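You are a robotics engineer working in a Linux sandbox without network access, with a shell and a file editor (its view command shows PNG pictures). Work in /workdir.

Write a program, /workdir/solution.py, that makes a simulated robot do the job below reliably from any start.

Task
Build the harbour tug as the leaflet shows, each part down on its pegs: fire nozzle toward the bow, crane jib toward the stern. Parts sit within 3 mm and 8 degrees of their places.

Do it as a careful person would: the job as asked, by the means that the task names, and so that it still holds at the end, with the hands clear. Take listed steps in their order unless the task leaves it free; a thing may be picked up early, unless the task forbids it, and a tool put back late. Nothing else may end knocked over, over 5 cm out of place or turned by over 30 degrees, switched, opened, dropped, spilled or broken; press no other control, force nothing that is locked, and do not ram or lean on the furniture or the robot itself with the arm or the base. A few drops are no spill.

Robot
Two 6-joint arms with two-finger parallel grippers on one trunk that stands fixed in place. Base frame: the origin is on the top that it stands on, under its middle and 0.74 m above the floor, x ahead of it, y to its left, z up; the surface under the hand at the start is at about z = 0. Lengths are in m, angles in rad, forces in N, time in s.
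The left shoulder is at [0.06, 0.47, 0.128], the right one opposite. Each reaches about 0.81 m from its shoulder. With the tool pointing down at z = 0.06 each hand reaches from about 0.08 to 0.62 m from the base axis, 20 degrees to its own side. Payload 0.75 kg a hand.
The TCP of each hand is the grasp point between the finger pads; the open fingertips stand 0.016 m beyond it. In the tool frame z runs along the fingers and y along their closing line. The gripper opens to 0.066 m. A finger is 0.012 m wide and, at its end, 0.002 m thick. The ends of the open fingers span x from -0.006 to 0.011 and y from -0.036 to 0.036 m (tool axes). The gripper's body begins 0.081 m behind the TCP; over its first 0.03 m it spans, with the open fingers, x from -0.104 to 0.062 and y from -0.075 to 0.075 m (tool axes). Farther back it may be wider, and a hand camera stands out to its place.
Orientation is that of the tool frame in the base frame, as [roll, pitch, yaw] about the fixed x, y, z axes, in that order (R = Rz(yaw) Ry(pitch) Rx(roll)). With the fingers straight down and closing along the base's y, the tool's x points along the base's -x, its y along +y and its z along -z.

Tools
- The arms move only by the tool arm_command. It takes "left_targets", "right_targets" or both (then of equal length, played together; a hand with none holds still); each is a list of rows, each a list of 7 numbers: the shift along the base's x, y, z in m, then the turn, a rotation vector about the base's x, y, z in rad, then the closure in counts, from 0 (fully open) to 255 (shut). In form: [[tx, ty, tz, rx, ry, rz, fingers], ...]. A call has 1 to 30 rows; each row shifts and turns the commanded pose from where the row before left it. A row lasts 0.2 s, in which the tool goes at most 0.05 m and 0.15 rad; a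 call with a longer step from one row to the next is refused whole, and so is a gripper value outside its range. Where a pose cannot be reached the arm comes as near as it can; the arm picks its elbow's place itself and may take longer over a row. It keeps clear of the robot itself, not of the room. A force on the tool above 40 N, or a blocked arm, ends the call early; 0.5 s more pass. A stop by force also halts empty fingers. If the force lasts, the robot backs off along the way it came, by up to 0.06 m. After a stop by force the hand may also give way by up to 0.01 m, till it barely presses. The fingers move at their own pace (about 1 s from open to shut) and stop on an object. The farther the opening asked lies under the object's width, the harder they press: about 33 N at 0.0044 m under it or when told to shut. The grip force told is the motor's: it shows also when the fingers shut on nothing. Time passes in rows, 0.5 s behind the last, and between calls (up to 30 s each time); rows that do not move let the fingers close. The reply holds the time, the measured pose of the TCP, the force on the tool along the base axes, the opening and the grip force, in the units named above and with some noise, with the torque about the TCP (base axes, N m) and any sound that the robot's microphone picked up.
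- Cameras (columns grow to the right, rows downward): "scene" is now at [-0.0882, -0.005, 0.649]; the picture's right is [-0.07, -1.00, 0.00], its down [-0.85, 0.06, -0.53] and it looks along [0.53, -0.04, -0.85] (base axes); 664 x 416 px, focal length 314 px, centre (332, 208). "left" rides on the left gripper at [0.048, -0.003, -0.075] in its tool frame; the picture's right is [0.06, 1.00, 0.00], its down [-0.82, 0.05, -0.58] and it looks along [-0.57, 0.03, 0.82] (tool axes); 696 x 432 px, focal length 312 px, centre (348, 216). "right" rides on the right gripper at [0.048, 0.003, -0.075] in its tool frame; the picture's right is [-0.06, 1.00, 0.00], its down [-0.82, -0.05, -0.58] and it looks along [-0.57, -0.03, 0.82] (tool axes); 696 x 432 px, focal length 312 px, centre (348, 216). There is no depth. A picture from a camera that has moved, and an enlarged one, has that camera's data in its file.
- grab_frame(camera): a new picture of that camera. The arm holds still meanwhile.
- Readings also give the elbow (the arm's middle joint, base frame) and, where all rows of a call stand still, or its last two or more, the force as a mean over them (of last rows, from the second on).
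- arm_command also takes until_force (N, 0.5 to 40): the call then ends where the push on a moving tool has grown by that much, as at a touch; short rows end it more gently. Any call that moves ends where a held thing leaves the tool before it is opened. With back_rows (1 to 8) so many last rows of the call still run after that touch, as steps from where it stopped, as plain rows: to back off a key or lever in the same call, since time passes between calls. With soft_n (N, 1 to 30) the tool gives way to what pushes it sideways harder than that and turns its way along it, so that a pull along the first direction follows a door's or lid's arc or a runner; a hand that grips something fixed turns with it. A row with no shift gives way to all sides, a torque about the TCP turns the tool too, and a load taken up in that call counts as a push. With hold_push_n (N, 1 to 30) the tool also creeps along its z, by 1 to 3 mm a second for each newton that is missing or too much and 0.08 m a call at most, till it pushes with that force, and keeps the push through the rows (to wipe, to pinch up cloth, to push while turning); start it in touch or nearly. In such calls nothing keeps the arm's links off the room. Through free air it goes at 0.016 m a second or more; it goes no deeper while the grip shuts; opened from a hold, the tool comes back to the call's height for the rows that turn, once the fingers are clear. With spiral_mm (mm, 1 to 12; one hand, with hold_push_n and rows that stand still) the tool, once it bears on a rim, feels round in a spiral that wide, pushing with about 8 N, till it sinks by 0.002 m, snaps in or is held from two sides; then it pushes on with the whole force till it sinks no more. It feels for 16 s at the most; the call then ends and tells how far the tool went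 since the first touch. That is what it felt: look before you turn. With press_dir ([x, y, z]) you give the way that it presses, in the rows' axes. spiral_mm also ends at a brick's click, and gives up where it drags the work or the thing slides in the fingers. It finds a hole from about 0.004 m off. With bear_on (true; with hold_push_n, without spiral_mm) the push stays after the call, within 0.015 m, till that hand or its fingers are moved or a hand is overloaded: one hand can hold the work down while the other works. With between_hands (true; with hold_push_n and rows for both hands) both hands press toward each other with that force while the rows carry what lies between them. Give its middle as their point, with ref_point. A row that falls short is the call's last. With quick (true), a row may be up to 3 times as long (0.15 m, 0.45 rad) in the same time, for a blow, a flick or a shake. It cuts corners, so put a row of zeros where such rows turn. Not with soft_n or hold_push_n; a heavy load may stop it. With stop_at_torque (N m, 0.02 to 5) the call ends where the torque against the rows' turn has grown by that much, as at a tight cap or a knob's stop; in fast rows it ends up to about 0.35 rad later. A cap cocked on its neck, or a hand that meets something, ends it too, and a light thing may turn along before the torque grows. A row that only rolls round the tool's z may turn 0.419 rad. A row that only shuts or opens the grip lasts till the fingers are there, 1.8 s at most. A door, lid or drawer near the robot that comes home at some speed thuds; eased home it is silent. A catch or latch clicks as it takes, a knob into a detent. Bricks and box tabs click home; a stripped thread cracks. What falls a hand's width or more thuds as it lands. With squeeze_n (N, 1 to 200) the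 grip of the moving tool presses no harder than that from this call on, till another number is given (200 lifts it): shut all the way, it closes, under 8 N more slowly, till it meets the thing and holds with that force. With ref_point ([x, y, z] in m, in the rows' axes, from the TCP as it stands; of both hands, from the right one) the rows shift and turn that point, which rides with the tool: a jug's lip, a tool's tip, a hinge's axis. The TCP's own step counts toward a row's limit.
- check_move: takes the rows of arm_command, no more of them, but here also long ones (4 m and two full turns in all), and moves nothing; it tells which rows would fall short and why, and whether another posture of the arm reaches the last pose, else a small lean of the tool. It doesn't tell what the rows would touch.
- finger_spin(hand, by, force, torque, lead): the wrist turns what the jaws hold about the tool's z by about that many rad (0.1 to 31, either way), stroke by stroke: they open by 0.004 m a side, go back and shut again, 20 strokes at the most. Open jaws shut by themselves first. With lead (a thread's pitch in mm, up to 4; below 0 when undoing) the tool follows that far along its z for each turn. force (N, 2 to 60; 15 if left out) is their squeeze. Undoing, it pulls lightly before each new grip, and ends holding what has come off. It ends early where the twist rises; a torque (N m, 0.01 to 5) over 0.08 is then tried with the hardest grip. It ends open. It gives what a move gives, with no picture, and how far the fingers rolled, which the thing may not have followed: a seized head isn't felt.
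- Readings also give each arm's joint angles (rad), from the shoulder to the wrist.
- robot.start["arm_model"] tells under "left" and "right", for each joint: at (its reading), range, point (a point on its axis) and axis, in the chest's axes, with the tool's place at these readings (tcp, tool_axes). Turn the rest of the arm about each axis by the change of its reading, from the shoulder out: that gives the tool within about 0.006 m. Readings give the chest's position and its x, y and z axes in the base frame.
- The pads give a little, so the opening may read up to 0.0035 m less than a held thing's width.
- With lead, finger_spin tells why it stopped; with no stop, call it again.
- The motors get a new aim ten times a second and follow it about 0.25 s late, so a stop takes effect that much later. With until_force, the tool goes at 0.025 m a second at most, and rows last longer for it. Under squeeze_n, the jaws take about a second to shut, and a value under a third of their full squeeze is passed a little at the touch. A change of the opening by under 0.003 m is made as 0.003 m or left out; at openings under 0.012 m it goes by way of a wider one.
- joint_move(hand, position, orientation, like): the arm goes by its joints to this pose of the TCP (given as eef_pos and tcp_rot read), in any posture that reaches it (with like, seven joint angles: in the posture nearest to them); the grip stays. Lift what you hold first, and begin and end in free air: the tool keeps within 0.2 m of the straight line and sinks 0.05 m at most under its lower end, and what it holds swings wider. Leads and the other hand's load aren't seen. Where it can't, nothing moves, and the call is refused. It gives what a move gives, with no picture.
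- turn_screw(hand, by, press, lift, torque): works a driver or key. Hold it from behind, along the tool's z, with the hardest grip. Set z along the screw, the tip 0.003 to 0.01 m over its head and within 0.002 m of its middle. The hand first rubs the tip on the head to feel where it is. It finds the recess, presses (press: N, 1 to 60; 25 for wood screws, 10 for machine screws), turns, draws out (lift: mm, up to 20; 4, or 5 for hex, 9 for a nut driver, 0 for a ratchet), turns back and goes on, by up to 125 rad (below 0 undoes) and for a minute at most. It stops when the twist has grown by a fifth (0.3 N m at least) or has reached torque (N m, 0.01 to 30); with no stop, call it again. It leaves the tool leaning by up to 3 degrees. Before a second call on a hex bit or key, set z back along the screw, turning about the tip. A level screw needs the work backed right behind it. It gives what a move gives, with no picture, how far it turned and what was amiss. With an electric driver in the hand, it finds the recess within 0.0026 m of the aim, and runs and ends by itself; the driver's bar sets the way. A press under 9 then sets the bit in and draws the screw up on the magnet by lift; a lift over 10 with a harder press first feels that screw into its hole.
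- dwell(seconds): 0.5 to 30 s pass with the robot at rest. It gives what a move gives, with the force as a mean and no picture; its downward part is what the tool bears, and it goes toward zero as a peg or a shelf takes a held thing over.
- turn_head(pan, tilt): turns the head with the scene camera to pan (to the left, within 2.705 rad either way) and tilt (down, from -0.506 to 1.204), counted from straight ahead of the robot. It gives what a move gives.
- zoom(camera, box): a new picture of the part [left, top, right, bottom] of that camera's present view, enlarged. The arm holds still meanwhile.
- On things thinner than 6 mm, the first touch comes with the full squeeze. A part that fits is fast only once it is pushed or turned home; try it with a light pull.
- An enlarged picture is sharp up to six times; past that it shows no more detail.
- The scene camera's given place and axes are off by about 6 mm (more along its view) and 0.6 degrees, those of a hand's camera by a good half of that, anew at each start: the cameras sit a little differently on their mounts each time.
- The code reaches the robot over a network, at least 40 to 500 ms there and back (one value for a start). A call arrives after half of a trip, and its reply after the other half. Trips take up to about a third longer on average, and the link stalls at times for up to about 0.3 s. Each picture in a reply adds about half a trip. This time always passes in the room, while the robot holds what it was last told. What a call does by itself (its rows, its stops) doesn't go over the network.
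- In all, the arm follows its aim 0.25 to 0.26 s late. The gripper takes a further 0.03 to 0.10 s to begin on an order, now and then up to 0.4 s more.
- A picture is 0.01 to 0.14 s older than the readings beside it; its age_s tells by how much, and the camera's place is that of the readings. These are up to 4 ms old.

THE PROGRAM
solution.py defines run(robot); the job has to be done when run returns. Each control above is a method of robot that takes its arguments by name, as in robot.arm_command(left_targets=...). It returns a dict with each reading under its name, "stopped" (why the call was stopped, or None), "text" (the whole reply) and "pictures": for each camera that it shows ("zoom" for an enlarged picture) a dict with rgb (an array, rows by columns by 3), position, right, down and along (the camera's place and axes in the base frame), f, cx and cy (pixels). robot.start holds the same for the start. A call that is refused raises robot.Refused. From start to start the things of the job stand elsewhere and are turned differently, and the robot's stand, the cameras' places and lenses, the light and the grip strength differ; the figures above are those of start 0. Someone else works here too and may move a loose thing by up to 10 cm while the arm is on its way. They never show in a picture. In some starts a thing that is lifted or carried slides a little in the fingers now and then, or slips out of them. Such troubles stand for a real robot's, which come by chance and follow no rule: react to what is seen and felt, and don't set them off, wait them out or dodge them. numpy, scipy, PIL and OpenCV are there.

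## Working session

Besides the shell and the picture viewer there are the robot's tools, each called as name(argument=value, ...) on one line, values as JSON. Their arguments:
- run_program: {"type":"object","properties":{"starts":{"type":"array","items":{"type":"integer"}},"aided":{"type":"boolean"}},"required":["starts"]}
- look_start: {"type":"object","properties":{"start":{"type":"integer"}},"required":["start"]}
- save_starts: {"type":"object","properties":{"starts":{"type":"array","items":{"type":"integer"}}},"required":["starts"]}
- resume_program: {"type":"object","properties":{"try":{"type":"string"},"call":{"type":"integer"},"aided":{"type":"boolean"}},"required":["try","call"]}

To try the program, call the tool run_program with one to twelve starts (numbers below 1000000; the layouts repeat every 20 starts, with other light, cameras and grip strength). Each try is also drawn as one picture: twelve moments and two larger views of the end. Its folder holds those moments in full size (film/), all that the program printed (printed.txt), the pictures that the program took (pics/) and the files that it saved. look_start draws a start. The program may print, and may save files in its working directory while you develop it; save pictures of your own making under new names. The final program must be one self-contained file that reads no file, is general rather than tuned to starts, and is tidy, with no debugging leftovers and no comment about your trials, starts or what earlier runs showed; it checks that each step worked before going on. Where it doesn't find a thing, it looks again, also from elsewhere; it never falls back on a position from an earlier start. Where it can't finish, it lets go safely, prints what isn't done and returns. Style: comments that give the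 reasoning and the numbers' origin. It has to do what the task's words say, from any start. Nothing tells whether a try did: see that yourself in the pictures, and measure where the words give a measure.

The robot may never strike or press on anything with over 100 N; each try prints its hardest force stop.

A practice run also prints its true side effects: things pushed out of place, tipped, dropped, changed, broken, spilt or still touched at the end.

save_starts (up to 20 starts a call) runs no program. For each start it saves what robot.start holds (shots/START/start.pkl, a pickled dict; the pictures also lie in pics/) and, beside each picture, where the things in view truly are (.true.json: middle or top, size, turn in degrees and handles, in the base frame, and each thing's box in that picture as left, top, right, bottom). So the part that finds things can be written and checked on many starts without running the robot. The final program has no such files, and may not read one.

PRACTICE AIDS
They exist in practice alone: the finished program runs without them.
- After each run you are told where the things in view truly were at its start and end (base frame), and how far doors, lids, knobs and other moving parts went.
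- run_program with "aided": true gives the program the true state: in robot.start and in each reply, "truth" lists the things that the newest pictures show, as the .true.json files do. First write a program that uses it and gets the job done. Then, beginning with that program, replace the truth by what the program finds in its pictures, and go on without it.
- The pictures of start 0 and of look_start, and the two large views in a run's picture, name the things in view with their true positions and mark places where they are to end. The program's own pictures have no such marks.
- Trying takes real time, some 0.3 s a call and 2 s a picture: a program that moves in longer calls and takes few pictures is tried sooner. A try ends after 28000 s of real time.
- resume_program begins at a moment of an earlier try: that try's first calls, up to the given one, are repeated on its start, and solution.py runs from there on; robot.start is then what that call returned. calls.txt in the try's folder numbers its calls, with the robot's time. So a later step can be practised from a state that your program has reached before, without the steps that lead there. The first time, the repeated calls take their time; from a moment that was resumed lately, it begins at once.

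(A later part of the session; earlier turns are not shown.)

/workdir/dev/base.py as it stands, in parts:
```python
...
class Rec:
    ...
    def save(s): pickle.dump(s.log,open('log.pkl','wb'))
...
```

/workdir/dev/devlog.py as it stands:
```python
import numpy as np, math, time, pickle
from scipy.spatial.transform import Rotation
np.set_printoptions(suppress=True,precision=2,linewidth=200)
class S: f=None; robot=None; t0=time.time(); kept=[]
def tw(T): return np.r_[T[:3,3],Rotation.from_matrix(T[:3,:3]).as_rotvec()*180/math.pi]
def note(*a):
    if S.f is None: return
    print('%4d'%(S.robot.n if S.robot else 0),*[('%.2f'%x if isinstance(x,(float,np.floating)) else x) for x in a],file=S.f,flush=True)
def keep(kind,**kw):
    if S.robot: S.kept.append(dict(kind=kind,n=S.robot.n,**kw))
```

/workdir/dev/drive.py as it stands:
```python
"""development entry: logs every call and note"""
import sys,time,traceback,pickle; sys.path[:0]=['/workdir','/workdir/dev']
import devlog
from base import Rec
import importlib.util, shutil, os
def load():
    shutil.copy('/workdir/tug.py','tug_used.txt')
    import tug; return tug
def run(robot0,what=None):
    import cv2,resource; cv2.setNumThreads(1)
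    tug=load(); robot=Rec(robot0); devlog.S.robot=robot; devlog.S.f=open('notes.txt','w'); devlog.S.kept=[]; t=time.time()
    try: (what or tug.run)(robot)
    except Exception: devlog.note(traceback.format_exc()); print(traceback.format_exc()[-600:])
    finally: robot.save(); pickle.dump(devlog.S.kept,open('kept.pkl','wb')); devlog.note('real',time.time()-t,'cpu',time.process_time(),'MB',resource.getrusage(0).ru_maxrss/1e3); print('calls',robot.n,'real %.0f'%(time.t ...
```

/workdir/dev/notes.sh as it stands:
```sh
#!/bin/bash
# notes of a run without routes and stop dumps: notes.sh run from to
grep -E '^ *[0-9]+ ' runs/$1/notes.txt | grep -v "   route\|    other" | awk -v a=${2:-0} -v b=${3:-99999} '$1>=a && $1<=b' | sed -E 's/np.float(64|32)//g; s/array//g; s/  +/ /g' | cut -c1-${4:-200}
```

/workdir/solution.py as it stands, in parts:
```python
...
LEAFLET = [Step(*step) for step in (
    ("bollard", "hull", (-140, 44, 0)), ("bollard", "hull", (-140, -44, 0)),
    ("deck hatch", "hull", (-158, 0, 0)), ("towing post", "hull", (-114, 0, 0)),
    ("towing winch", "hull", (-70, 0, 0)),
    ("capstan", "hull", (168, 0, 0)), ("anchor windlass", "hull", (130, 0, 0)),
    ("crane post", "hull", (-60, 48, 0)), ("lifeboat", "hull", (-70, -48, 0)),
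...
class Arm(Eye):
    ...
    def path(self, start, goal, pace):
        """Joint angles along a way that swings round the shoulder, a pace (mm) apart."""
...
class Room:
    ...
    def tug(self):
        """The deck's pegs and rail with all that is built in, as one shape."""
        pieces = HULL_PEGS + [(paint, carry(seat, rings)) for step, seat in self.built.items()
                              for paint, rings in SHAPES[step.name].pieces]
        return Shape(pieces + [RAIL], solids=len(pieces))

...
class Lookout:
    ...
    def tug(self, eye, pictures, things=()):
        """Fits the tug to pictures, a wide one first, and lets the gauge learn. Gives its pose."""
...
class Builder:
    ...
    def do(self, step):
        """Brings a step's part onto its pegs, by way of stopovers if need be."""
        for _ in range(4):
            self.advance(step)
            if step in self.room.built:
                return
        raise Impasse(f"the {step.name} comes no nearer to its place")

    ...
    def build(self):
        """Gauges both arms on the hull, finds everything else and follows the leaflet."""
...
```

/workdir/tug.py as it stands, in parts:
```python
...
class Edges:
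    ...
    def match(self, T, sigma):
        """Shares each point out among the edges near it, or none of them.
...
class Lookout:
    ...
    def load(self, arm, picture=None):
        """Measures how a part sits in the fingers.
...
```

View /tmp/a.png

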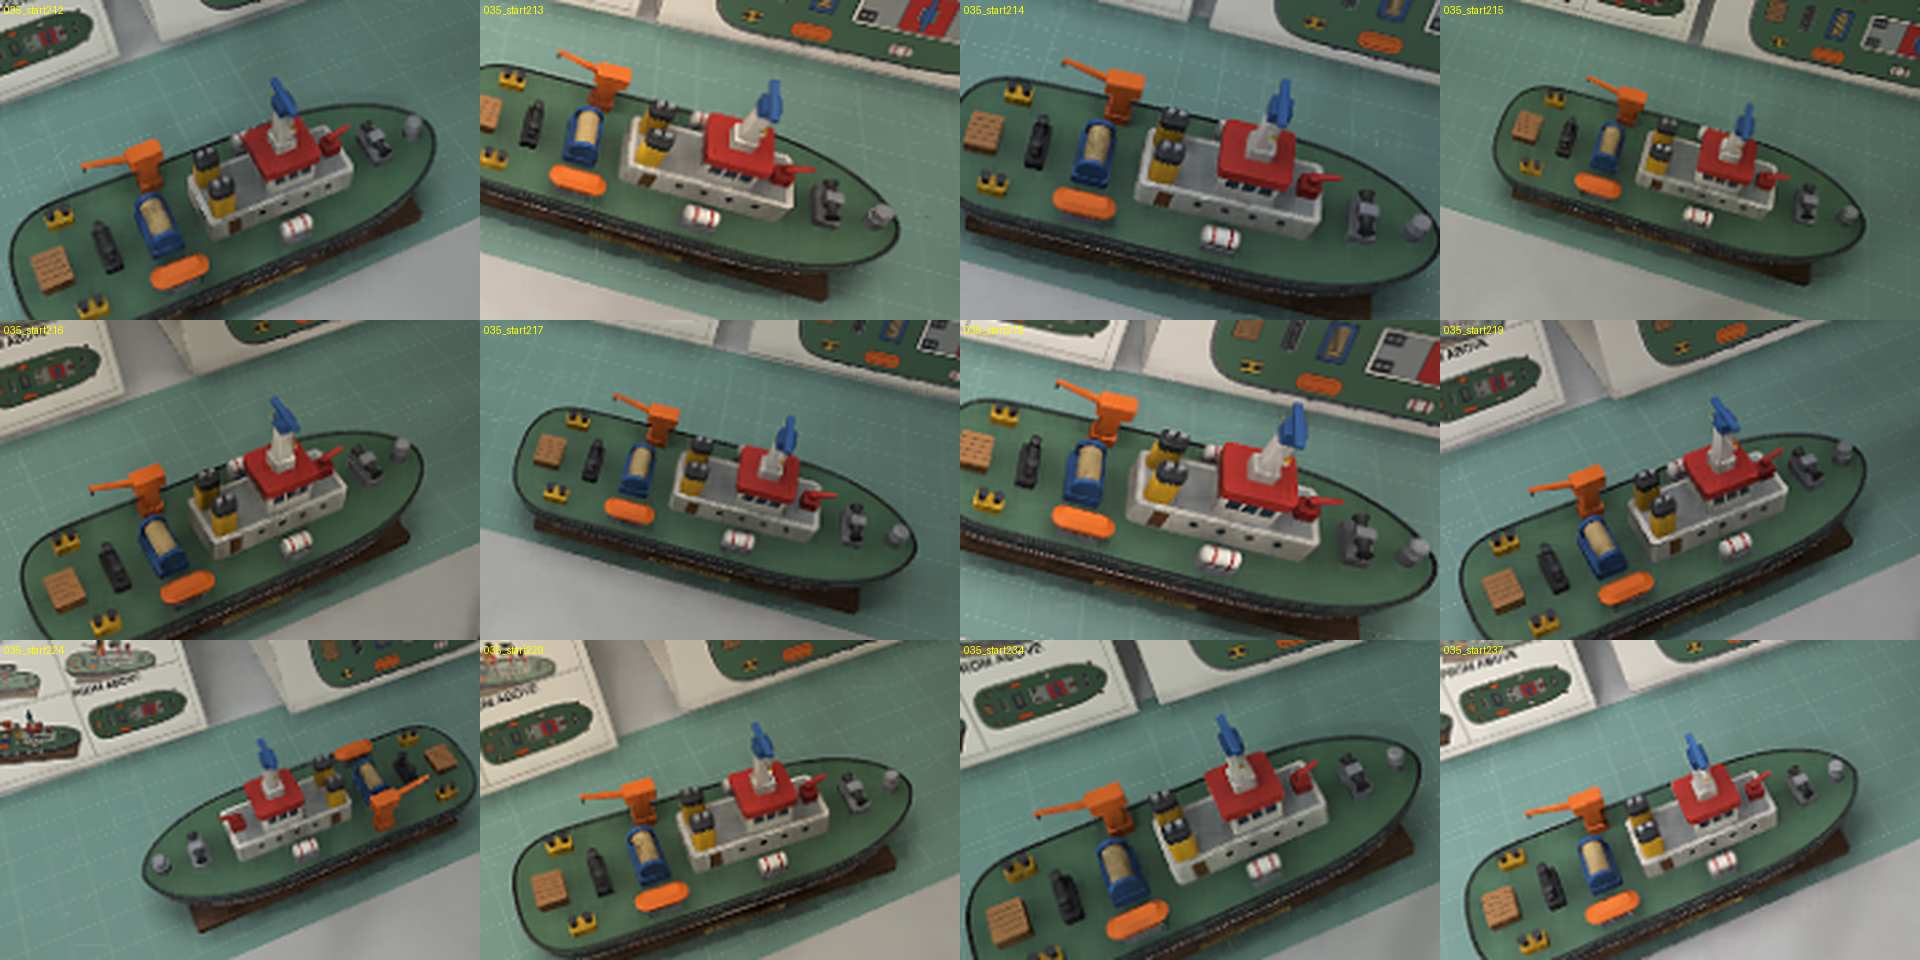

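```bash
cd /workdir; for r in "213 335 375" "213 520 560" "214 760 800"; do set -- $r; echo "== $1"; awk -v a=$2 -v b=$3 '$1>=a && $1<=b {printf "%s:%s:%s ", $1,$2,substr($4,1,5)}' runs/035_start$1/calls.txt; echo; done; ./py - <<'EOF'
import glob,json
from PIL import Image, ImageDraw
rows=[(213,357),(213,544),(214,783)]
W,H=464,288; S=Image.new('RGB',(W*4,H*3))
for r,(n,c) in enumerate(rows):
    fs=sorted(glob.glob(f'/workdir/runs/035_start{n}/pics/*.png'),key=lambda f:int(f.split('/')[-1].split('_')[0]))
    num=lambda f:int(f.split('/')[-1].split('_')[0])
    pick=[f for f in fs if num(f)<c][-2:]+[f for f in fs if num(f)>=c][:2]
    for k,f in enumerate(pick):
        im=Image.open(f).convert('RGB').resize((W,H)); ImageDraw.Draw(im).text((4,4),f'{n} '+f.split('/')[-1],fill='yellow'); S.paste(im,(k*W,r*H))
        j=json.load(open(f[:-4]+'.json')); print(n,f.split('/')[-1],j['position'],j['along'])
S.save('/tmp/a.png')
EOF
```

```text
== 213
335:548.0:arm_c 336:550.1:arm_c 337:551.8:arm_c 338:551.9:zoom 339:552.3:grab_ 340:552.9:zoom 341:555.1:arm_c 342:555.3:grab_ 343:555.5:zoom 344:556.0:check 345:557.3:arm_c 346:559.2:arm_c 347:560.5:arm_c 348:562.2:arm_c 349:562.4:grab_ 350:562.7:zoom 351:565.0:arm_c 352:566.5:arm_c 353:568.5:arm_c 354:570.2:arm_c 355:572.3:arm_c 356:574.4:arm_c 357:575.7:arm_c 358:575.9:check 359:578.0:arm_c 360:579.0:joint 361:580.6:check 362:586.5:arm_c 363:587.8:arm_c 364:588.0:zoom 365:588.3:grab_ 366:588.9:zoom 367:590.1:check 368:590.3:check 369:590.5:check 370:590.7:check 371:590.9:check 372:591.1:check 373:591.3:check 374:591.5:check 375:591.8:check 
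== 213
520:723.1:arm_c 521:725.2:arm_c 522:726.5:arm_c 523:728.1:arm_c 524:728.3:grab_ 525:728.6:zoom 526:730.8:arm_c 527:732.3:arm_c 528:734.4:arm_c 529:736.1:arm_c 530:737.5:arm_c 531:739.6:arm_c 532:741.3:arm_c 533:743.2:arm_c 534:743.4:grab_ 535:743.6:zoom 536:744.0:grab_ 537:744.5:zoom 538:747.2:arm_c 539:748.7:arm_c 540:750.8:arm_c 541:752.5:arm_c 542:754.4:arm_c 543:756.3:arm_c 544:757.6:arm_c 545:757.8:check 546:759.9:arm_c 547:760.8:joint 548:762.5:check 549:769.3:arm_c 550:772.2:arm_c 551:773.5:arm_c 552:773.7:zoom 553:775.7:arm_c 554:777.8:arm_c 555:779.1:arm_c 556:780.6:arm_c 557:782.1:arm_c 558:783.9:arm_c 559:784.8:check 560:784.9:check 
== 214
760:966.7:check 761:966.9:check 762:967.0:check 763:967.4:check 764:967.6:check 765:967.7:check 766:967.9:check 767:968.0:check 768:968.2:check 769:968.4:check 770:968.6:check 771:968.8:check 772:968.9:check 773:969.1:check 774:969.2:check 775:969.5:check 776:975.4:arm_c 777:976.6:arm_c 778:976.8:grab_ 779:977.0:zoom 780:983.1:arm_c 781:984.7:arm_c 782:985.8:arm_c 783:987.3:arm_c 784:987.4:check 785:989.4:arm_c 786:990.4:joint 787:990.9:check 788:991.0:check 789:991.2:check 790:991.4:check 791:991.5:check 792:991.7:check 793:991.9:check 794:992.0:check 795:992.2:check 796:992.4:check 797:992.6:check 798:992.7:check 799:992.9:check 800:993.1:check 
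213 354_right.png [0.1518, -0.1655, 0.1504] [-0.1087, 0.5394, -0.835]
213 355_zoom.png [0.1518, -0.1656, 0.1503] [-0.1087, 0.5393, -0.835]
213 360_zoom.png [0.1538, -0.161, 0.1153] [-0.1042, 0.5422, -0.8338]
213 368_right.png [0.3153, -0.2724, 0.1872] [-0.0304, -0.6238, -0.781]
213 535_zoom.png [0.0871, -0.2454, 0.1563] [0.2441, 0.2698, -0.9315]
213 540_zoom.png [0.0778, -0.2561, 0.1247] [0.28, 0.2351, -0.9307]
213 546_right.png [0.3117, -0.2966, 0.1945] [-0.0356, -0.3915, -0.9195]
213 547_zoom.png [0.3116, -0.2966, 0.1944] [-0.0357, -0.3915, -0.9195]
214 679_right.png [0.2998, -0.0304, 0.2395] [-0.0391, -0.5312, -0.8464]
214 680_zoom.png [0.2998, -0.0304, 0.2396] [-0.0389, -0.5311, -0.8465]
214 825_right.png [0.2227, -0.4723, 0.1508] [0.097, 0.094, -0.9908]
214 826_zoom.png [0.2227, -0.4723, 0.1507] [0.0969, 0.094, -0.9909]
```

View /tmp/a.png

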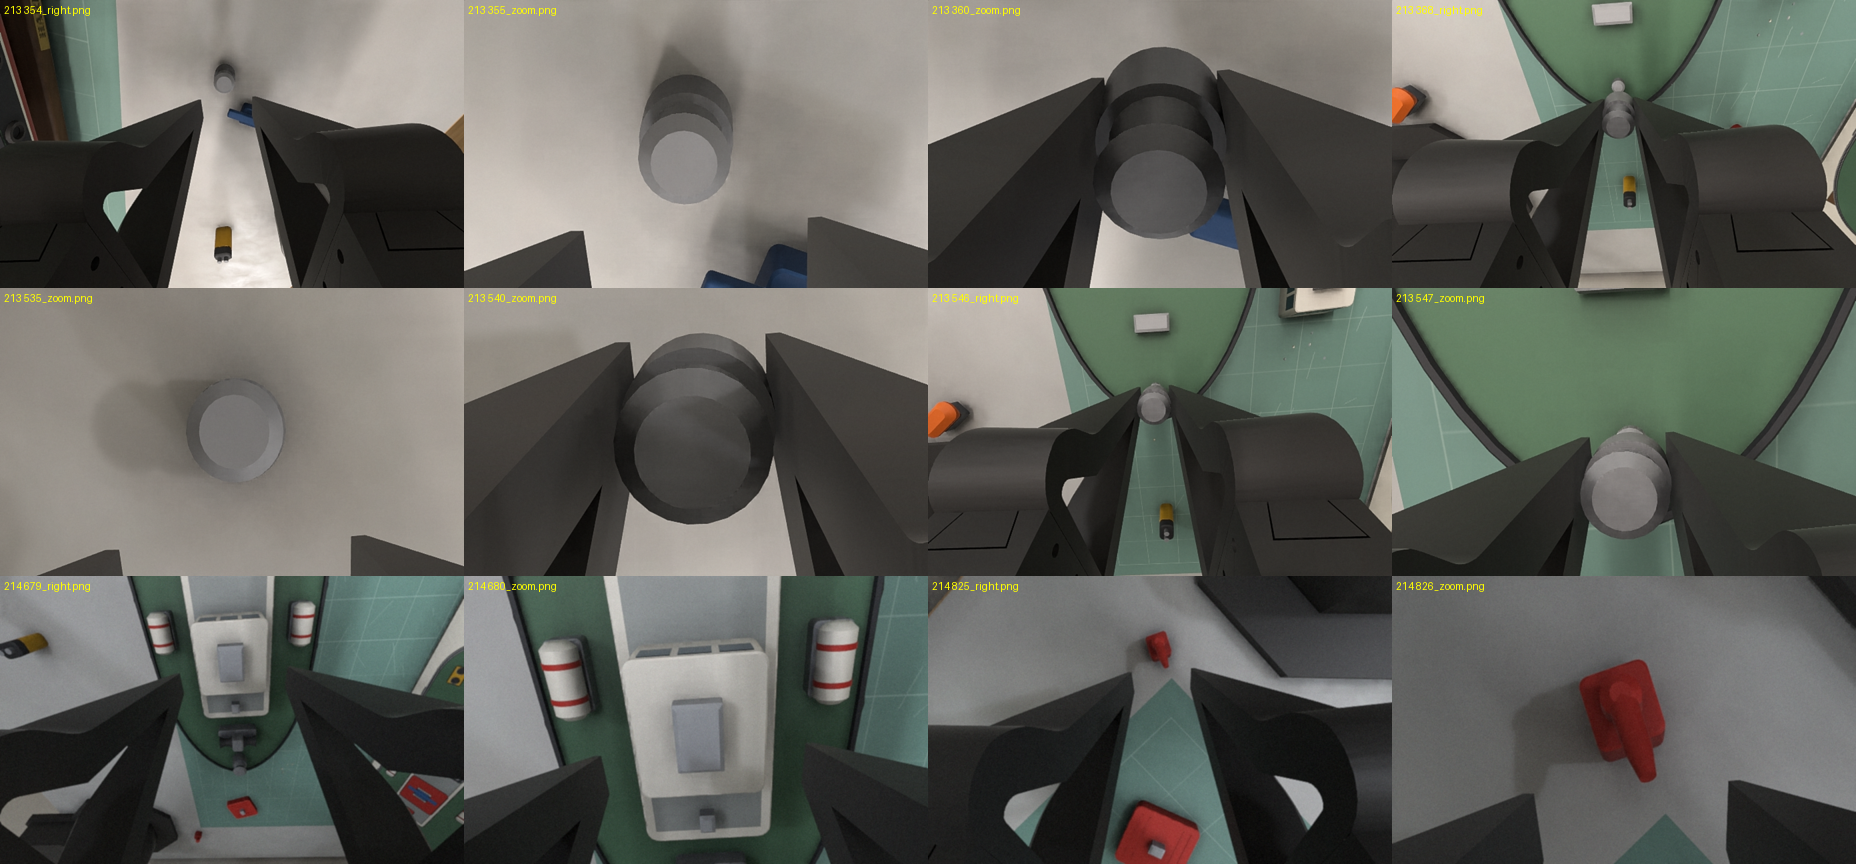

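```bash
cd /workdir; cat > dev/at_calls.py <<'EOF'
"""at_calls.py run call... : the pictures before and after these calls"""
import sys,glob,json
from PIL import Image, ImageDraw
num=lambda f:int(f.split('/')[-1].split('_')[0])
rows=[a.split(':') for a in sys.argv[1:]]; W,H=464,288; S=Image.new('RGB',(W*4,H*len(rows)))
for r,(run,c) in enumerate(rows):
    calls=[l.split() for l in open(f'/workdir/runs/{run}/calls.txt')]
    shots=[int(l[0]) for l in calls if l[3] in('grab_frame','zoom')]
    fs=[f for f in sorted(glob.glob(f'/workdir/runs/{run}/pics/*.png'),key=num) if num(f)>0]
    print(run,len(shots),len(fs))
    pairs=list(zip(shots,fs)); c=int(c)
    for k,(n,f) in enumerate([p for p in pairs if p[0]<c][-3:]+[p for p in pairs if p[0]>c][:1]):
        im=Image.open(f).convert('RGB').resize((W,H)); ImageDraw.Draw(im).text((4,4),f'{run} call {n} '+f.split('/')[-1],fill='yellow'); S.paste(im,(k*W,r*H))
        j=json.load(open(f[:-4]+'.json')); print('  ',n,f.split('/')[-1],j['position'],j['along'],j['right'])
S.save('/tmp/a.png')
EOF
./py dev/at_calls.py 035_start213:356 035_start213:543 035_start214:782
```

```text
035_start213 274 274
   343 379_zoom.png [0.3145, -0.2726, 0.1864] [-0.0238, -0.6189, -0.7852] [0.997, -0.0725, 0.0269]
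   349 385_right.png [0.3097, -0.3068, 0.1915] [-0.0253, -0.275, -0.9611] [0.9976, -0.0678, -0.0068]
   350 386_zoom.png [0.3097, -0.3069, 0.1915] [-0.0254, -0.275, -0.9611] [0.9976, -0.0679, -0.007]
   364 401_zoom.png [0.0854, -0.2503, 0.1403] [0.1802, 0.1604, -0.9704] [-0.8458, 0.529, -0.0696]
035_start213 274 274
   535 576_zoom.png [0.3056, -0.3329, 0.1925] [-0.0414, 0.0315, -0.9986] [0.9984, -0.0349, -0.0424]
   536 577_right.png [0.3057, -0.3328, 0.1926] [-0.0412, 0.0315, -0.9986] [0.9984, -0.0349, -0.0422]
   537 578_zoom.png [0.3057, -0.3328, 0.1927] [-0.0407, 0.0315, -0.9986] [0.9985, -0.0348, -0.0418]
   552 594_zoom.png [0.0789, -0.2301, 0.1429] [0.1009, 0.0006, -0.9949] [-0.5009, -0.864, -0.0513]
035_start214 248 248
   634 680_zoom.png [0.2998, -0.0304, 0.2396] [-0.0389, -0.5311, -0.8465] [0.999, -0.0356, -0.0237]
   778 825_right.png [0.2227, -0.4723, 0.1508] [0.097, 0.094, -0.9908] [-0.7095, 0.7047, -0.0026]
   779 826_zoom.png [0.2227, -0.4723, 0.1507] [0.0969, 0.094, -0.9909] [-0.7095, 0.7047, -0.0026]
   845 893_right.png [0.2075, -0.4912, 0.1538] [0.1913, 0.2437, -0.9508] [-0.7945, 0.6073, -0.0042]
```

View /tmp/a.png

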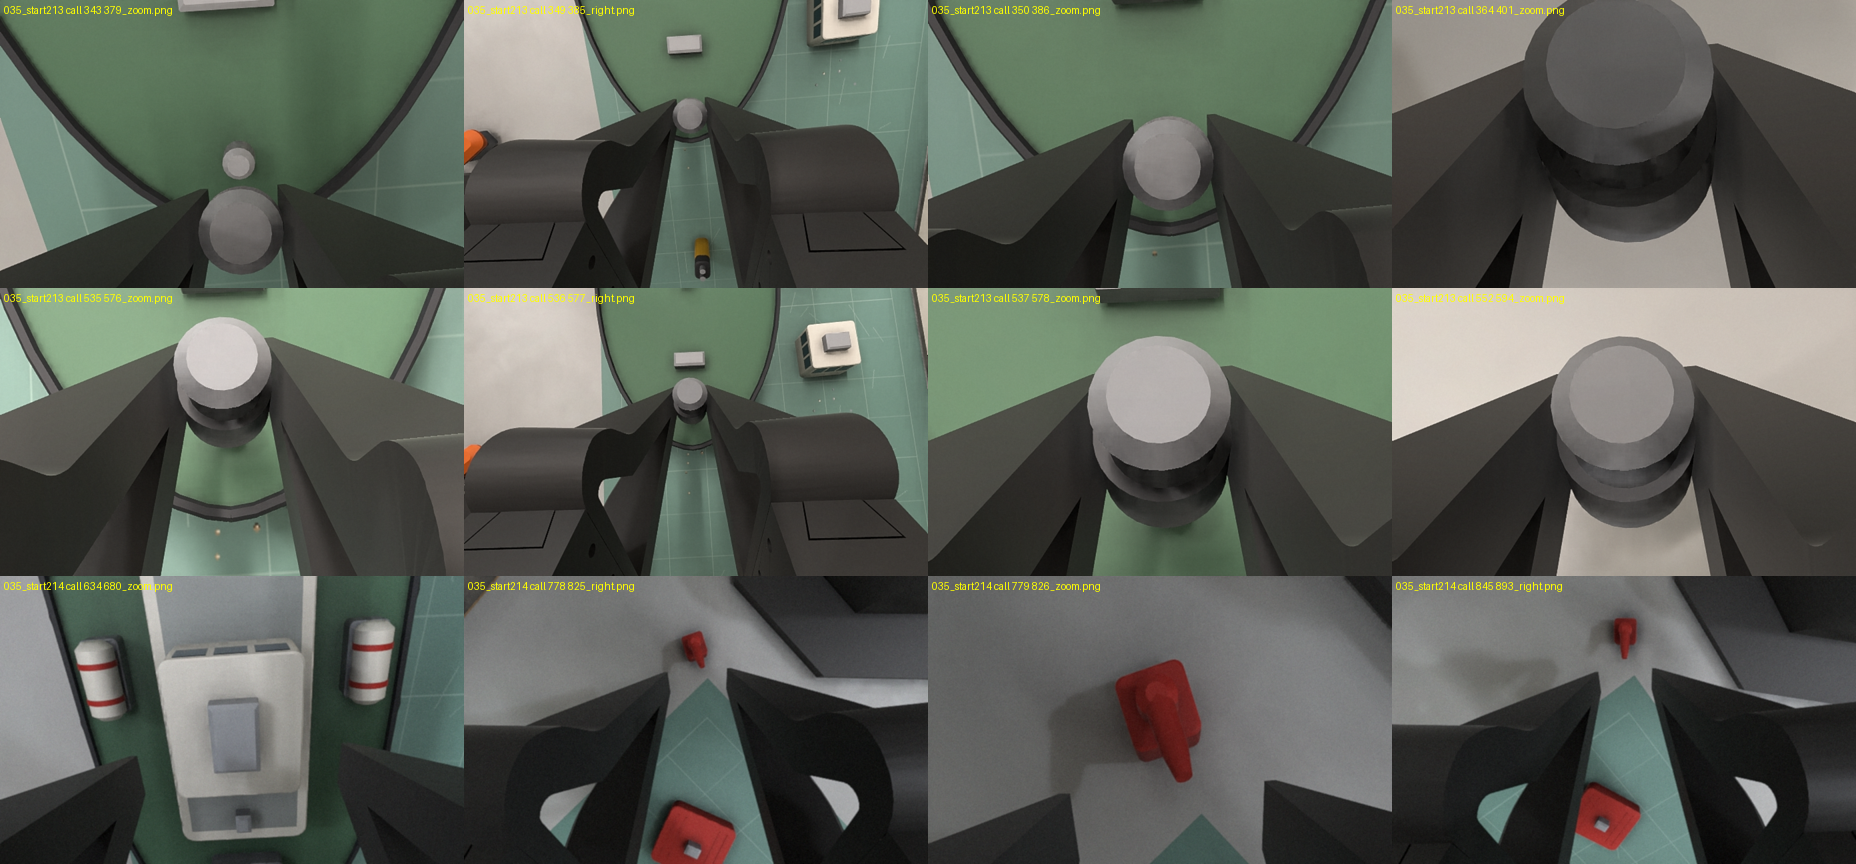

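```bash
cd /workdir; cat > dev/seq.py <<'EOF'
"""seq.py run from to: the enlarged pictures between two calls"""
import sys,glob,json
from PIL import Image, ImageDraw
num=lambda f:int(f.split('/')[-1].split('_')[0])
run,a,b=sys.argv[1],int(sys.argv[2]),int(sys.argv[3])
calls=[l.split() for l in open(f'/workdir/runs/{run}/calls.txt')]
shots=[int(l[0]) for l in calls if l[3] in('grab_frame','zoom')]
fs=[f for f in sorted(glob.glob(f'/workdir/runs/{run}/pics/*.png'),key=num) if num(f)>0]
pick=[(n,f) for n,f in zip(shots,fs) if a<=n<=b and 'zoom' in f]
W,H=320,200; S=Image.new('RGB',(W*6,H*((len(pick)+5)//6)))
for k,(n,f) in enumerate(pick):
    j=json.load(open(f[:-4]+'.json'))
    im=Image.open(f).convert('RGB').resize((W,H)); ImageDraw.Draw(im).text((4,4),f"call {n} z={j['position'][2]} {j['along']}",fill='yellow'); S.paste(im,(k%6*W,k//6*H))
S.save('/tmp/a.png')
EOF
./py dev/seq.py 035_start213 315 680; awk '$1>=318 && $1<=357 {printf "%s:%s:%s ", $1,$2,substr($4,1,5)}' runs/035_start213/calls.txt; sed -n 247,282p src/60_look.py
```

```text
318:520.8:arm_c 319:520.9:grab_ 320:521.2:zoom 321:523.3:arm_c 322:525.0:arm_c 323:526.5:arm_c 324:528.4:arm_c 325:528.6:zoom 326:529.2:check 327:530.9:arm_c 328:537.6:arm_c 329:541.1:arm_c 330:542.4:arm_c 331:544.1:arm_c 332:544.3:grab_ 333:544.6:zoom 334:546.5:arm_c 335:548.0:arm_c 336:550.1:arm_c 337:551.8:arm_c 338:551.9:zoom 339:552.3:grab_ 340:552.9:zoom 341:555.1:arm_c 342:555.3:grab_ 343:555.5:zoom 344:556.0:check 345:557.3:arm_c 346:559.2:arm_c 347:560.5:arm_c 348:562.2:arm_c 349:562.4:grab_ 350:562.7:zoom 351:565.0:arm_c 352:566.5:arm_c 353:568.5:arm_c 354:570.2:arm_c 355:572.3:arm_c 356:574.4:arm_c 357:575.7:arm_c         if fit.quality < self.SURE:
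            self.room.loose.remove(part)
            self.distrust(part)
            return False
        part.pose = arm.camera @ fit.T
        for other in self.room.loose:
            if other is not part and np.linalg.norm(other.middle - part.middle) < 130:
                fit = self.measure(arm, wide, other, other.pose)
                #D note('    other', other.name, 'q', fit.quality, tw(inverse(other.pose) @ arm.camera @ fit.T))
                if fit.quality > self.SURE:
                    other.pose = arm.camera @ fit.T
        return True

    def load(self, arm, picture=None):
        """Measures how a part sits in the fingers.

        It is looked for where it was. If it fits worse there than it did, it
        may have slid or swung between the pads, or else be held askew.
        """
        shape, held = SHAPES[arm.load.name], arm.load.pose
        view, covers, into_part = inverse(arm.mount), arm.covers(loaded=False), adjoint(inverse(held) @ PADS)
        snug, swung, askew = (into_part @ doubt @ into_part.T for doubt in (
            spread((0.7, 0.4, 0.7), (0.8, 1.5, 1)), spread((8, 0.5, 8), (1.5, 10, 2)), spread(6, 10)))
        picture = picture or arm.zoom(carry(arm.tool @ held, shape.corners), 1.5)
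        fit = locate(shape, picture, [view @ held], snug, 1, covers)
        #D note('   load q', fit.quality, tw(inverse(PADS) @ arm.mount @ fit.T @ inverse(held) @ PADS))
        # The fingers may catch a tall part again, far above their first hold.
        shifts = [depth * unit(PADS[:3, 3] - arm.mount[:3, 3]) for depth in (-5, 0, 5, 10)]
        shifts += [-drop * held[:3, 2] for drop in np.arange(12, shape.high[2] - 5, 6)]
        for swings, yaws, doubt in ((range(-70, 71, 5), [0], swung), ((0, -12, 12), range(-60, 61, 6), askew)):
            if fit.quality > max(self.SURE, arm.load_quality - 0.08):
                break
            poses = [view @ PADS @ twist((0, 0, 0, 0, swing * DEG, 0)) @ inverse(PADS)
                     @ pose(shift) @ held @ upright(0, 0, 0, yaw * DEG)
                     for shift, swing, yaw in itertools.product(shifts, swings, yaws)]
            rough = locate(shape, arm.shoot(), poses, doubt, 20, covers).T
```

View /tmp/a.png

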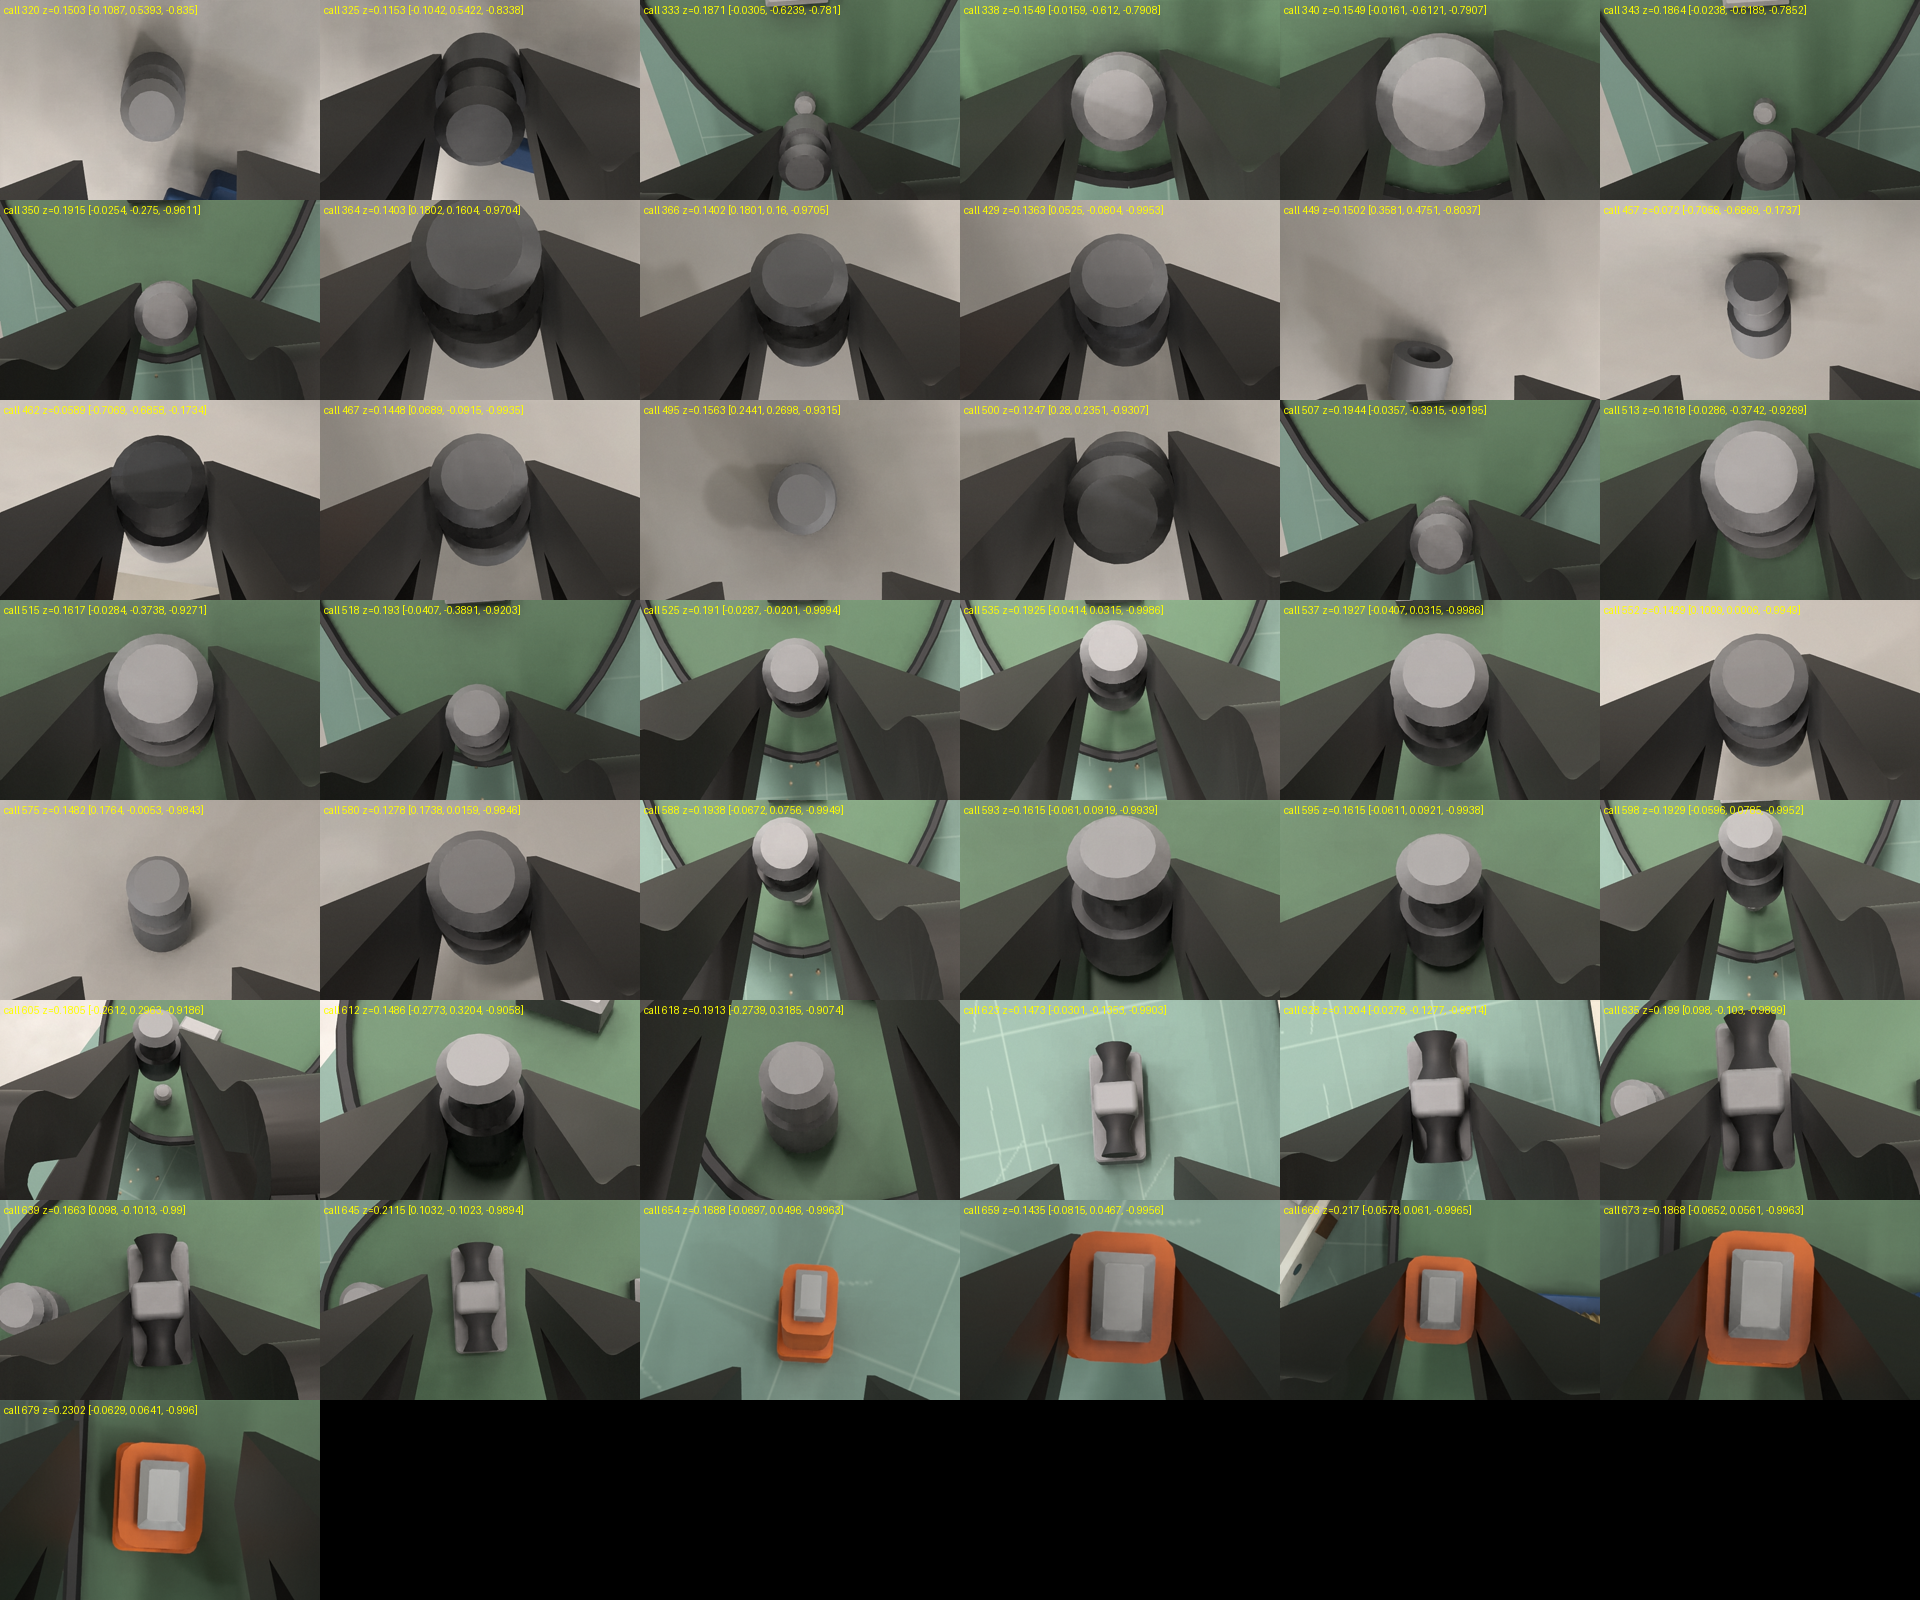

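```bash
cd /workdir; grep -n "PICK capstan" -A28 runs/025_start139/notes.txt 2>/dev/null | grep -v route | cut -c1-170 | head -30; ls runs | cut -d_ -f1 | uniq -c | tr '\n' ' '; ./py - <<'EOF'
import glob,re,collections,numpy as np
st=collections.defaultdict(list)
for f in sorted(glob.glob('/workdir/runs/02[1-7]_*/notes.txt'))+sorted(glob.glob('/workdir/runs/01[5-9]_*/notes.txt')):
    name=None; n=0
    for l in open(f):
        m=re.match(r' *\d+ PICK (.+?) (left|right) ',l)
        if m:
            if m[1]!=name: n=0
            name=m[1]
        if re.match(r' *\d+    pushed 2 ',l): n+=1
        m=re.match(r' *\d+ CHECK (.+?) q',l)
        if m: st[m[1]].append((n,f.split('/')[-2])); n=0
for k,v in st.items(): print(k,sorted(collections.Counter(n for n,_ in v).items()),[f for n,f in v if n>3])
EOF
```

```text
      1 002       1 003       1 004       1 005       1 006       1 007       1 008       1 009       1 010       1 011       1 012       6 013       1 014       1 015       1 016       1 017       1 018       8 019       8 020      12 021      10 022      12 023      12 024      12 025      12 026      12 027       1 028       1 029       1 030      12 031       1 032       1 033       1 034      12 035 bollard [(1, 123), (2, 8), (3, 2)] []
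deck hatch [(1, 61), (2, 4), (4, 1)] ['026_start152']
towing post [(1, 65), (2, 1)] []
towing winch [(1, 65), (2, 1)] []
capstan [(1, 66)] []
anchor windlass [(1, 63), (2, 3)] []
crane post [(1, 60), (2, 5), (3, 1)] []
lifeboat [(1, 59), (2, 5), (3, 1)] []
life raft [(1, 117), (2, 6), (3, 1), (4, 2), (11, 1), (12, 2)] ['022_start64', '023_start77', '023_start84', '016_start20', '019_start42']
deckhouse [(1, 61), (2, 10), (3, 2)] []
crane jib [(1, 59), (2, 1), (3, 1)] []
wheelhouse [(1, 67), (2, 2)] []
fire nozzle [(1, 54), (2, 3)] []
smoke stack [(1, 110), (2, 2), (4, 1)] ['023_start93']
roof [(1, 62), (2, 2)] []
mast [(1, 48), (2, 1), (3, 1)] []
radar [(1, 48), (2, 1), (3, 1)] []
```

```bash
cd /workdir; cat > dev/upto.py <<'EOF'
"""development only: the normal build, with logs, up to a given part"""
import sys; sys.path[:0]=['/workdir','/workdir/dev']
import drive, devlog
def what(robot):
    import tug
    hull=[t for t in robot.start['truth'] if t['name']=='tug hull'][0]
    last='capstan' if hull['centre'][1]<-0.1 else 'fire nozzle'
    b=tug.Builder(robot); do=b.do; n=[s.name for s in tug.LEAFLET].index(last)
    b.do=lambda step: do(step) if tug.LEAFLET.index(step)<=n else None
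    b.build(); print('built',len(b.room.built))
def run(robot): drive.run(robot,what)
EOF
printf "import sys; sys.path[:0]=['/workdir','/workdir/dev']\nfrom upto import run\n" > solution.py
```

```text
(no output)
```

run_program(starts=[213,214], aided=true)

```text
start 213: the program ran to its end; ended at 496 s after 304 calls; force stops 0; side effects: none; picture: runs/036_start213/film.png
truly, at the start (base frame, m): tug hull middle [0.311, -0.151, 0.037], turned -91.0 degrees; deckhouse middle [0.458, -0.101, 0.017], turned 60.0 degrees; towing winch middle [0.182, -0.6, 0.015], turned 21.0 degrees; towing post middle [0.183, 0.157, 0.014], turned -86.0 degrees; deck hatch middle [0.387, -0.51, 0.006], turned 173.0 degrees; anchor windlass middle [0.473, 0.045, 0.012], turned -8.0 degrees; capstan middle [0.217, -0.18, 0.011], turned -178.0 degrees; bollard middle [0.438, 0.17, 0.01], turned -60.0 degrees; bollard middle [0.299, -0.431, 0.01], turned 53.0 degrees; life raft middle [0.494, -0.476, 0.011], turned 167.0 degrees; life raft middle [0.344, 0.148, 0.011], turned -43.0 degrees; lifeboat middle [0.095, -0.341, 0.012], turned 34.0 degrees; crane post middle [0.313, 0.199, 0.022], turned -72.0 degrees; crane jib middle [0.367, 0.087, 0.012], turned 28.0 degrees; smoke stack middle [0.095, 0.071, 0.02], turned 28.0 degrees; smoke stack middle [0.305, -0.473, 0.02], turned 87.0 degrees
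truly, at the end (base frame, m): tug hull middle [0.311, -0.151, 0.037], turned -91.0 degrees; deckhouse middle [0.458, -0.101, 0.017], turned 60.0 degrees; towing winch middle [0.313, -0.081, 0.081], turned -91.0 degrees; towing post middle [0.314, -0.037, 0.08], turned -91.0 degrees; deck hatch middle [0.315, 0.007, 0.072], turned 88.0 degrees; anchor windlass middle [0.473, 0.045, 0.012], turned -8.0 degrees; capstan middle [0.308, -0.319, 0.077], turned -84.0 degrees; bollard middle [0.27, -0.01, 0.076], turned -91.0 degrees; bollard middle [0.358, -0.012, 0.076], turned -91.0 degrees; life raft middle [0.494, -0.476, 0.011], turned 167.0 degrees; life raft middle [0.344, 0.148, 0.011], turned -43.0 degrees; lifeboat middle [0.095, -0.341, 0.012], turned 34.0 degrees; crane post middle [0.313, 0.199, 0.022], turned -72.0 degrees; crane jib middle [0.367, 0.087, 0.012], turned 28.0 degrees; smoke stack middle [0.095, 0.071, 0.02], turned 28.0 degrees; smoke stack middle [0.305, -0.473, 0.02], turned 87.0 degrees
built 6
calls 304 real 453

start 214: the program ran to its end; ended at 992 s after 738 calls; force stops 0; side effects: none; picture: runs/036_start214/film.png
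truly, at the start (base frame, m): tug hull middle [0.298, -0.036, 0.037], turned -88.0 degrees; deckhouse middle [0.453, 0.265, 0.017], turned -90.0 degrees; towing winch middle [0.442, -0.192, 0.015], turned 117.0 degrees; towing post middle [0.245, 0.349, 0.014], turned -124.0 degrees; deck hatch middle [0.458, -0.12, 0.006], turned -165.0 degrees; anchor windlass middle [0.459, -0.041, 0.012], turned -127.0 degrees; capstan middle [0.186, -0.12, 0.011], turned 49.0 degrees; bollard middle [0.42, 0.143, 0.01], turned -76.0 degrees; bollard middle [0.25, -0.339, 0.01], turned -152.0 degrees; life raft middle [0.453, -0.327, 0.011], turned 58.0 degrees; life raft middle [0.179, 0.24, 0.011], turned -158.0 degrees; lifeboat middle [0.304, -0.511, 0.012], turned 112.0 degrees; crane post middle [0.474, 0.161, 0.022], turned 18.0 degrees; crane jib middle [0.426, 0.399, 0.012], turned 148.0 degrees; smoke stack middle [0.166, 0.141, 0.02], turned -134.0 degrees; smoke stack middle [0.088, -0.087, 0.02], turned 11.0 degrees
truly, at the end (base frame, m): tug hull middle [0.298, -0.036, 0.037], turned -88.0 degrees; deckhouse middle [0.299, -0.066, 0.083], turned -88.0 degrees; towing winch middle [0.296, 0.034, 0.081], turned 91.0 degrees; towing post middle [0.295, 0.078, 0.08], turned -89.0 degrees; deck hatch middle [0.294, 0.122, 0.072], turned -88.0 degrees; anchor windlass middle [0.301, -0.166, 0.078], turned 92.0 degrees; capstan middle [0.302, -0.204, 0.077], turned -57.0 degrees; bollard middle [0.338, 0.105, 0.076], turned 92.0 degrees; bollard middle [0.25, 0.103, 0.076], turned 91.0 degrees; life raft middle [0.346, -0.065, 0.077], turned -89.0 degrees; life raft middle [0.25, -0.067, 0.077], turned -88.0 degrees; lifeboat middle [0.248, 0.033, 0.078], turned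 -89.0 degrees; crane post middle [0.344, 0.025, 0.088], turned -88.0 degrees; crane jib middle [0.344, 0.043, 0.114], turned -88.0 degrees; smoke stack middle [0.166, 0.141, 0.02], turned -134.0 degrees; smoke stack middle [0.088, -0.087, 0.02], turned 11.0 degrees
built 15
calls 738 real 864
```

```bash
cd /workdir; cp final.py solution.py; n=$(grep -m1 "PICK capstan" runs/036_start213/notes.txt | awk '{print $1}'); dev/notes.sh 036_start213 $n 9999 170; echo; n=$(grep -m1 "PICK fire" runs/036_start214/notes.txt | awk '{print $1}'); dev/notes.sh 036_start214 $n 9999 190 | head -14; ./py - <<'EOF'
import pickle
L=pickle.load(open('/workdir/runs/036_start214/log.pkl','rb'))
import re
n=[int(l.split()[0]) for l in open('/workdir/runs/036_start214/notes.txt') if 'PICK fire' in l][0]
for c in L:
    if n-2<=c['n']<n+9 and c['name']=='arm_command': r=c['res']; print(c['n'],r['right_eef_pos'],r['right_force'],r['right_moment'],r['right_joint angles'])
EOF
```

```text
 275 PICK capstan right cost 0.40 direct True width 15 lean 15.00 at [ 218.8 -177.72 0.09 -0. -0.03 172.61] q [ 1.26 0.34 2. -0.42 0.8 -1.48]
 277 part capstan q 0.73 [ 0.86 0.3 -0.41 -0.52 -0.29 1.45] z -0.32
 279 pick miss [ 0.17 -0.45 0.51]
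 280 grip gap 13.80 of 15 [ 0.18 0.77 0.04 0.29 -0.06 -0.07]
 282 load q 0.78 [ 0.34 -0.08 0.06 -0.36 0.51 -0.16]
 290 load q 0.75 [ 0.05 0.04 -0.1 -0.1 0.07 -0.06]
 290 tug right q 0.79 reach 3.14 maha 1.13 [ 0.06 -0.01 0.25 0.04 0.09 -0.11]
 290 aim moved [-0.14 -0.45 0.11 0.05 0. 0.16] q [0.39 0.05 2.08 0.23 0.96 1.84]
 291 stage 20 [-0.06 0.64 -0.61 0.16 0.01 0.01]
 292 stage 12 [ 0.13 -0.07 1.01 0.16 -0.2 -0. ]
 293 pushed 2 [-0.3 -0.07 0.37 0.22 0.17 -0.05]
 294 load q 0.76 [-0.01 -0.01 -0.01 0.06 -0.18 0.03]
 294 seen [-0.26 -0.09 0.37 0.16 -0.01 -0.07]
 300 tug right q 0.80 reach 2.95 maha 0.26 [-0.27 0.1 0.12 0.02 0.04 -0.03]
 300 CHECK capstan q 0.73 [-0.21 -0.1 0.14 0.12 -0.31 -0.25]
 304 real 452.60 cpu 162.85 MB 235.42

 686 PICK fire nozzle right cost 8.50 direct False width 15.39 lean 30.00 at [ 205.14 -502.18 -0.92 -0.16 0.04 64.02] q [ 0.24 0.09 2.41 -0.34 1.06 2.66]
 688 part fire nozzle q 0.72 [-0.04 0.16 0.8 -0.09 0.1 0.02] z -0.12
 690 pick miss [ 1.03 1.26 -0.45]
 691 grip gap 13.60 of 15.39 [ 1.35 -0.05 0.54 0.01 0.11 0.07]
 693 load q 0.70 [-1.82 0.11 0.7 0.04 -0.2 -1. ]
 698 SET DOWN fire nozzle [ 90. -240. 0.05 0. 0. 0. ]
 699 load q 0.72 [-0.16 -0.05 0.43 0.09 0.1 -0.2 ]
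 701 down at [ 90.12 -239.75 -0.22 0.36 0.21 0.07]
 709 PICK fire nozzle right cost 0.14 direct True width 14 lean 0.00 at [ 90.12 -239.75 0. 0. 0. 0.07] q [1.41 0.07 2.3 0.04 0.74 1.41]
 711 part fire nozzle q 0.72 [-0.19 0.02 0.16 0.06 -0.12 -0.07] z 0.16
 713 pick miss [1.24 0.36 1.09]
 714 grip gap 13.30 of 14 [-1.27 0.97 -0.35 -0.36 0.06 -0.2 ]
 716 load q 0.71 [ 0.42 -0.03 0.35 0.02 -0.1 -0.01]
 723 load q 0.71 [-0.06 0.01 0.01 0.05 -0.07 0.09]
685 [0.2201, -0.469, 0.094] [5.5, 2.2, -1.2] [0.06, -0.06, -0.02] [0.332, -0.279, 0.0, 2.419, -0.262, 1.41, 2.599]
686 [0.222, -0.469, 0.0649] [0.1, 1.6, 3.4] [-0.04, 0.19, -0.06] [0.325, -0.202, 0.0, 2.464, -0.267, 1.292, 2.628]
689 [0.2153, -0.4827, 0.0375] [2.0, 0.3, 2.7] [-0.04, 0.13, -0.04] [0.281, -0.147, 0.0, 2.536, -0.305, 1.168, 2.649]
690 [0.207, -0.4922, 0.0157] [1.9, 0.5, 3.8] [-0.04, 0.22, -0.1] [0.248, -0.101, 0.0, 2.597, -0.337, 1.056, 2.66]
691 [0.2064, -0.4927, 0.015] [-0.4, -0.4, 2.4] [-0.07, 0.08, 0.0] [0.248, -0.099, 0.0, 2.601, -0.34, 1.052, 2.665]
692 [0.2072, -0.4921, 0.0407] [0.3, 0.4, -4.9] [0.0, -0.18, 0.09] [0.248, -0.19, 0.0, 2.566, -0.318, 1.173, 2.613]
```

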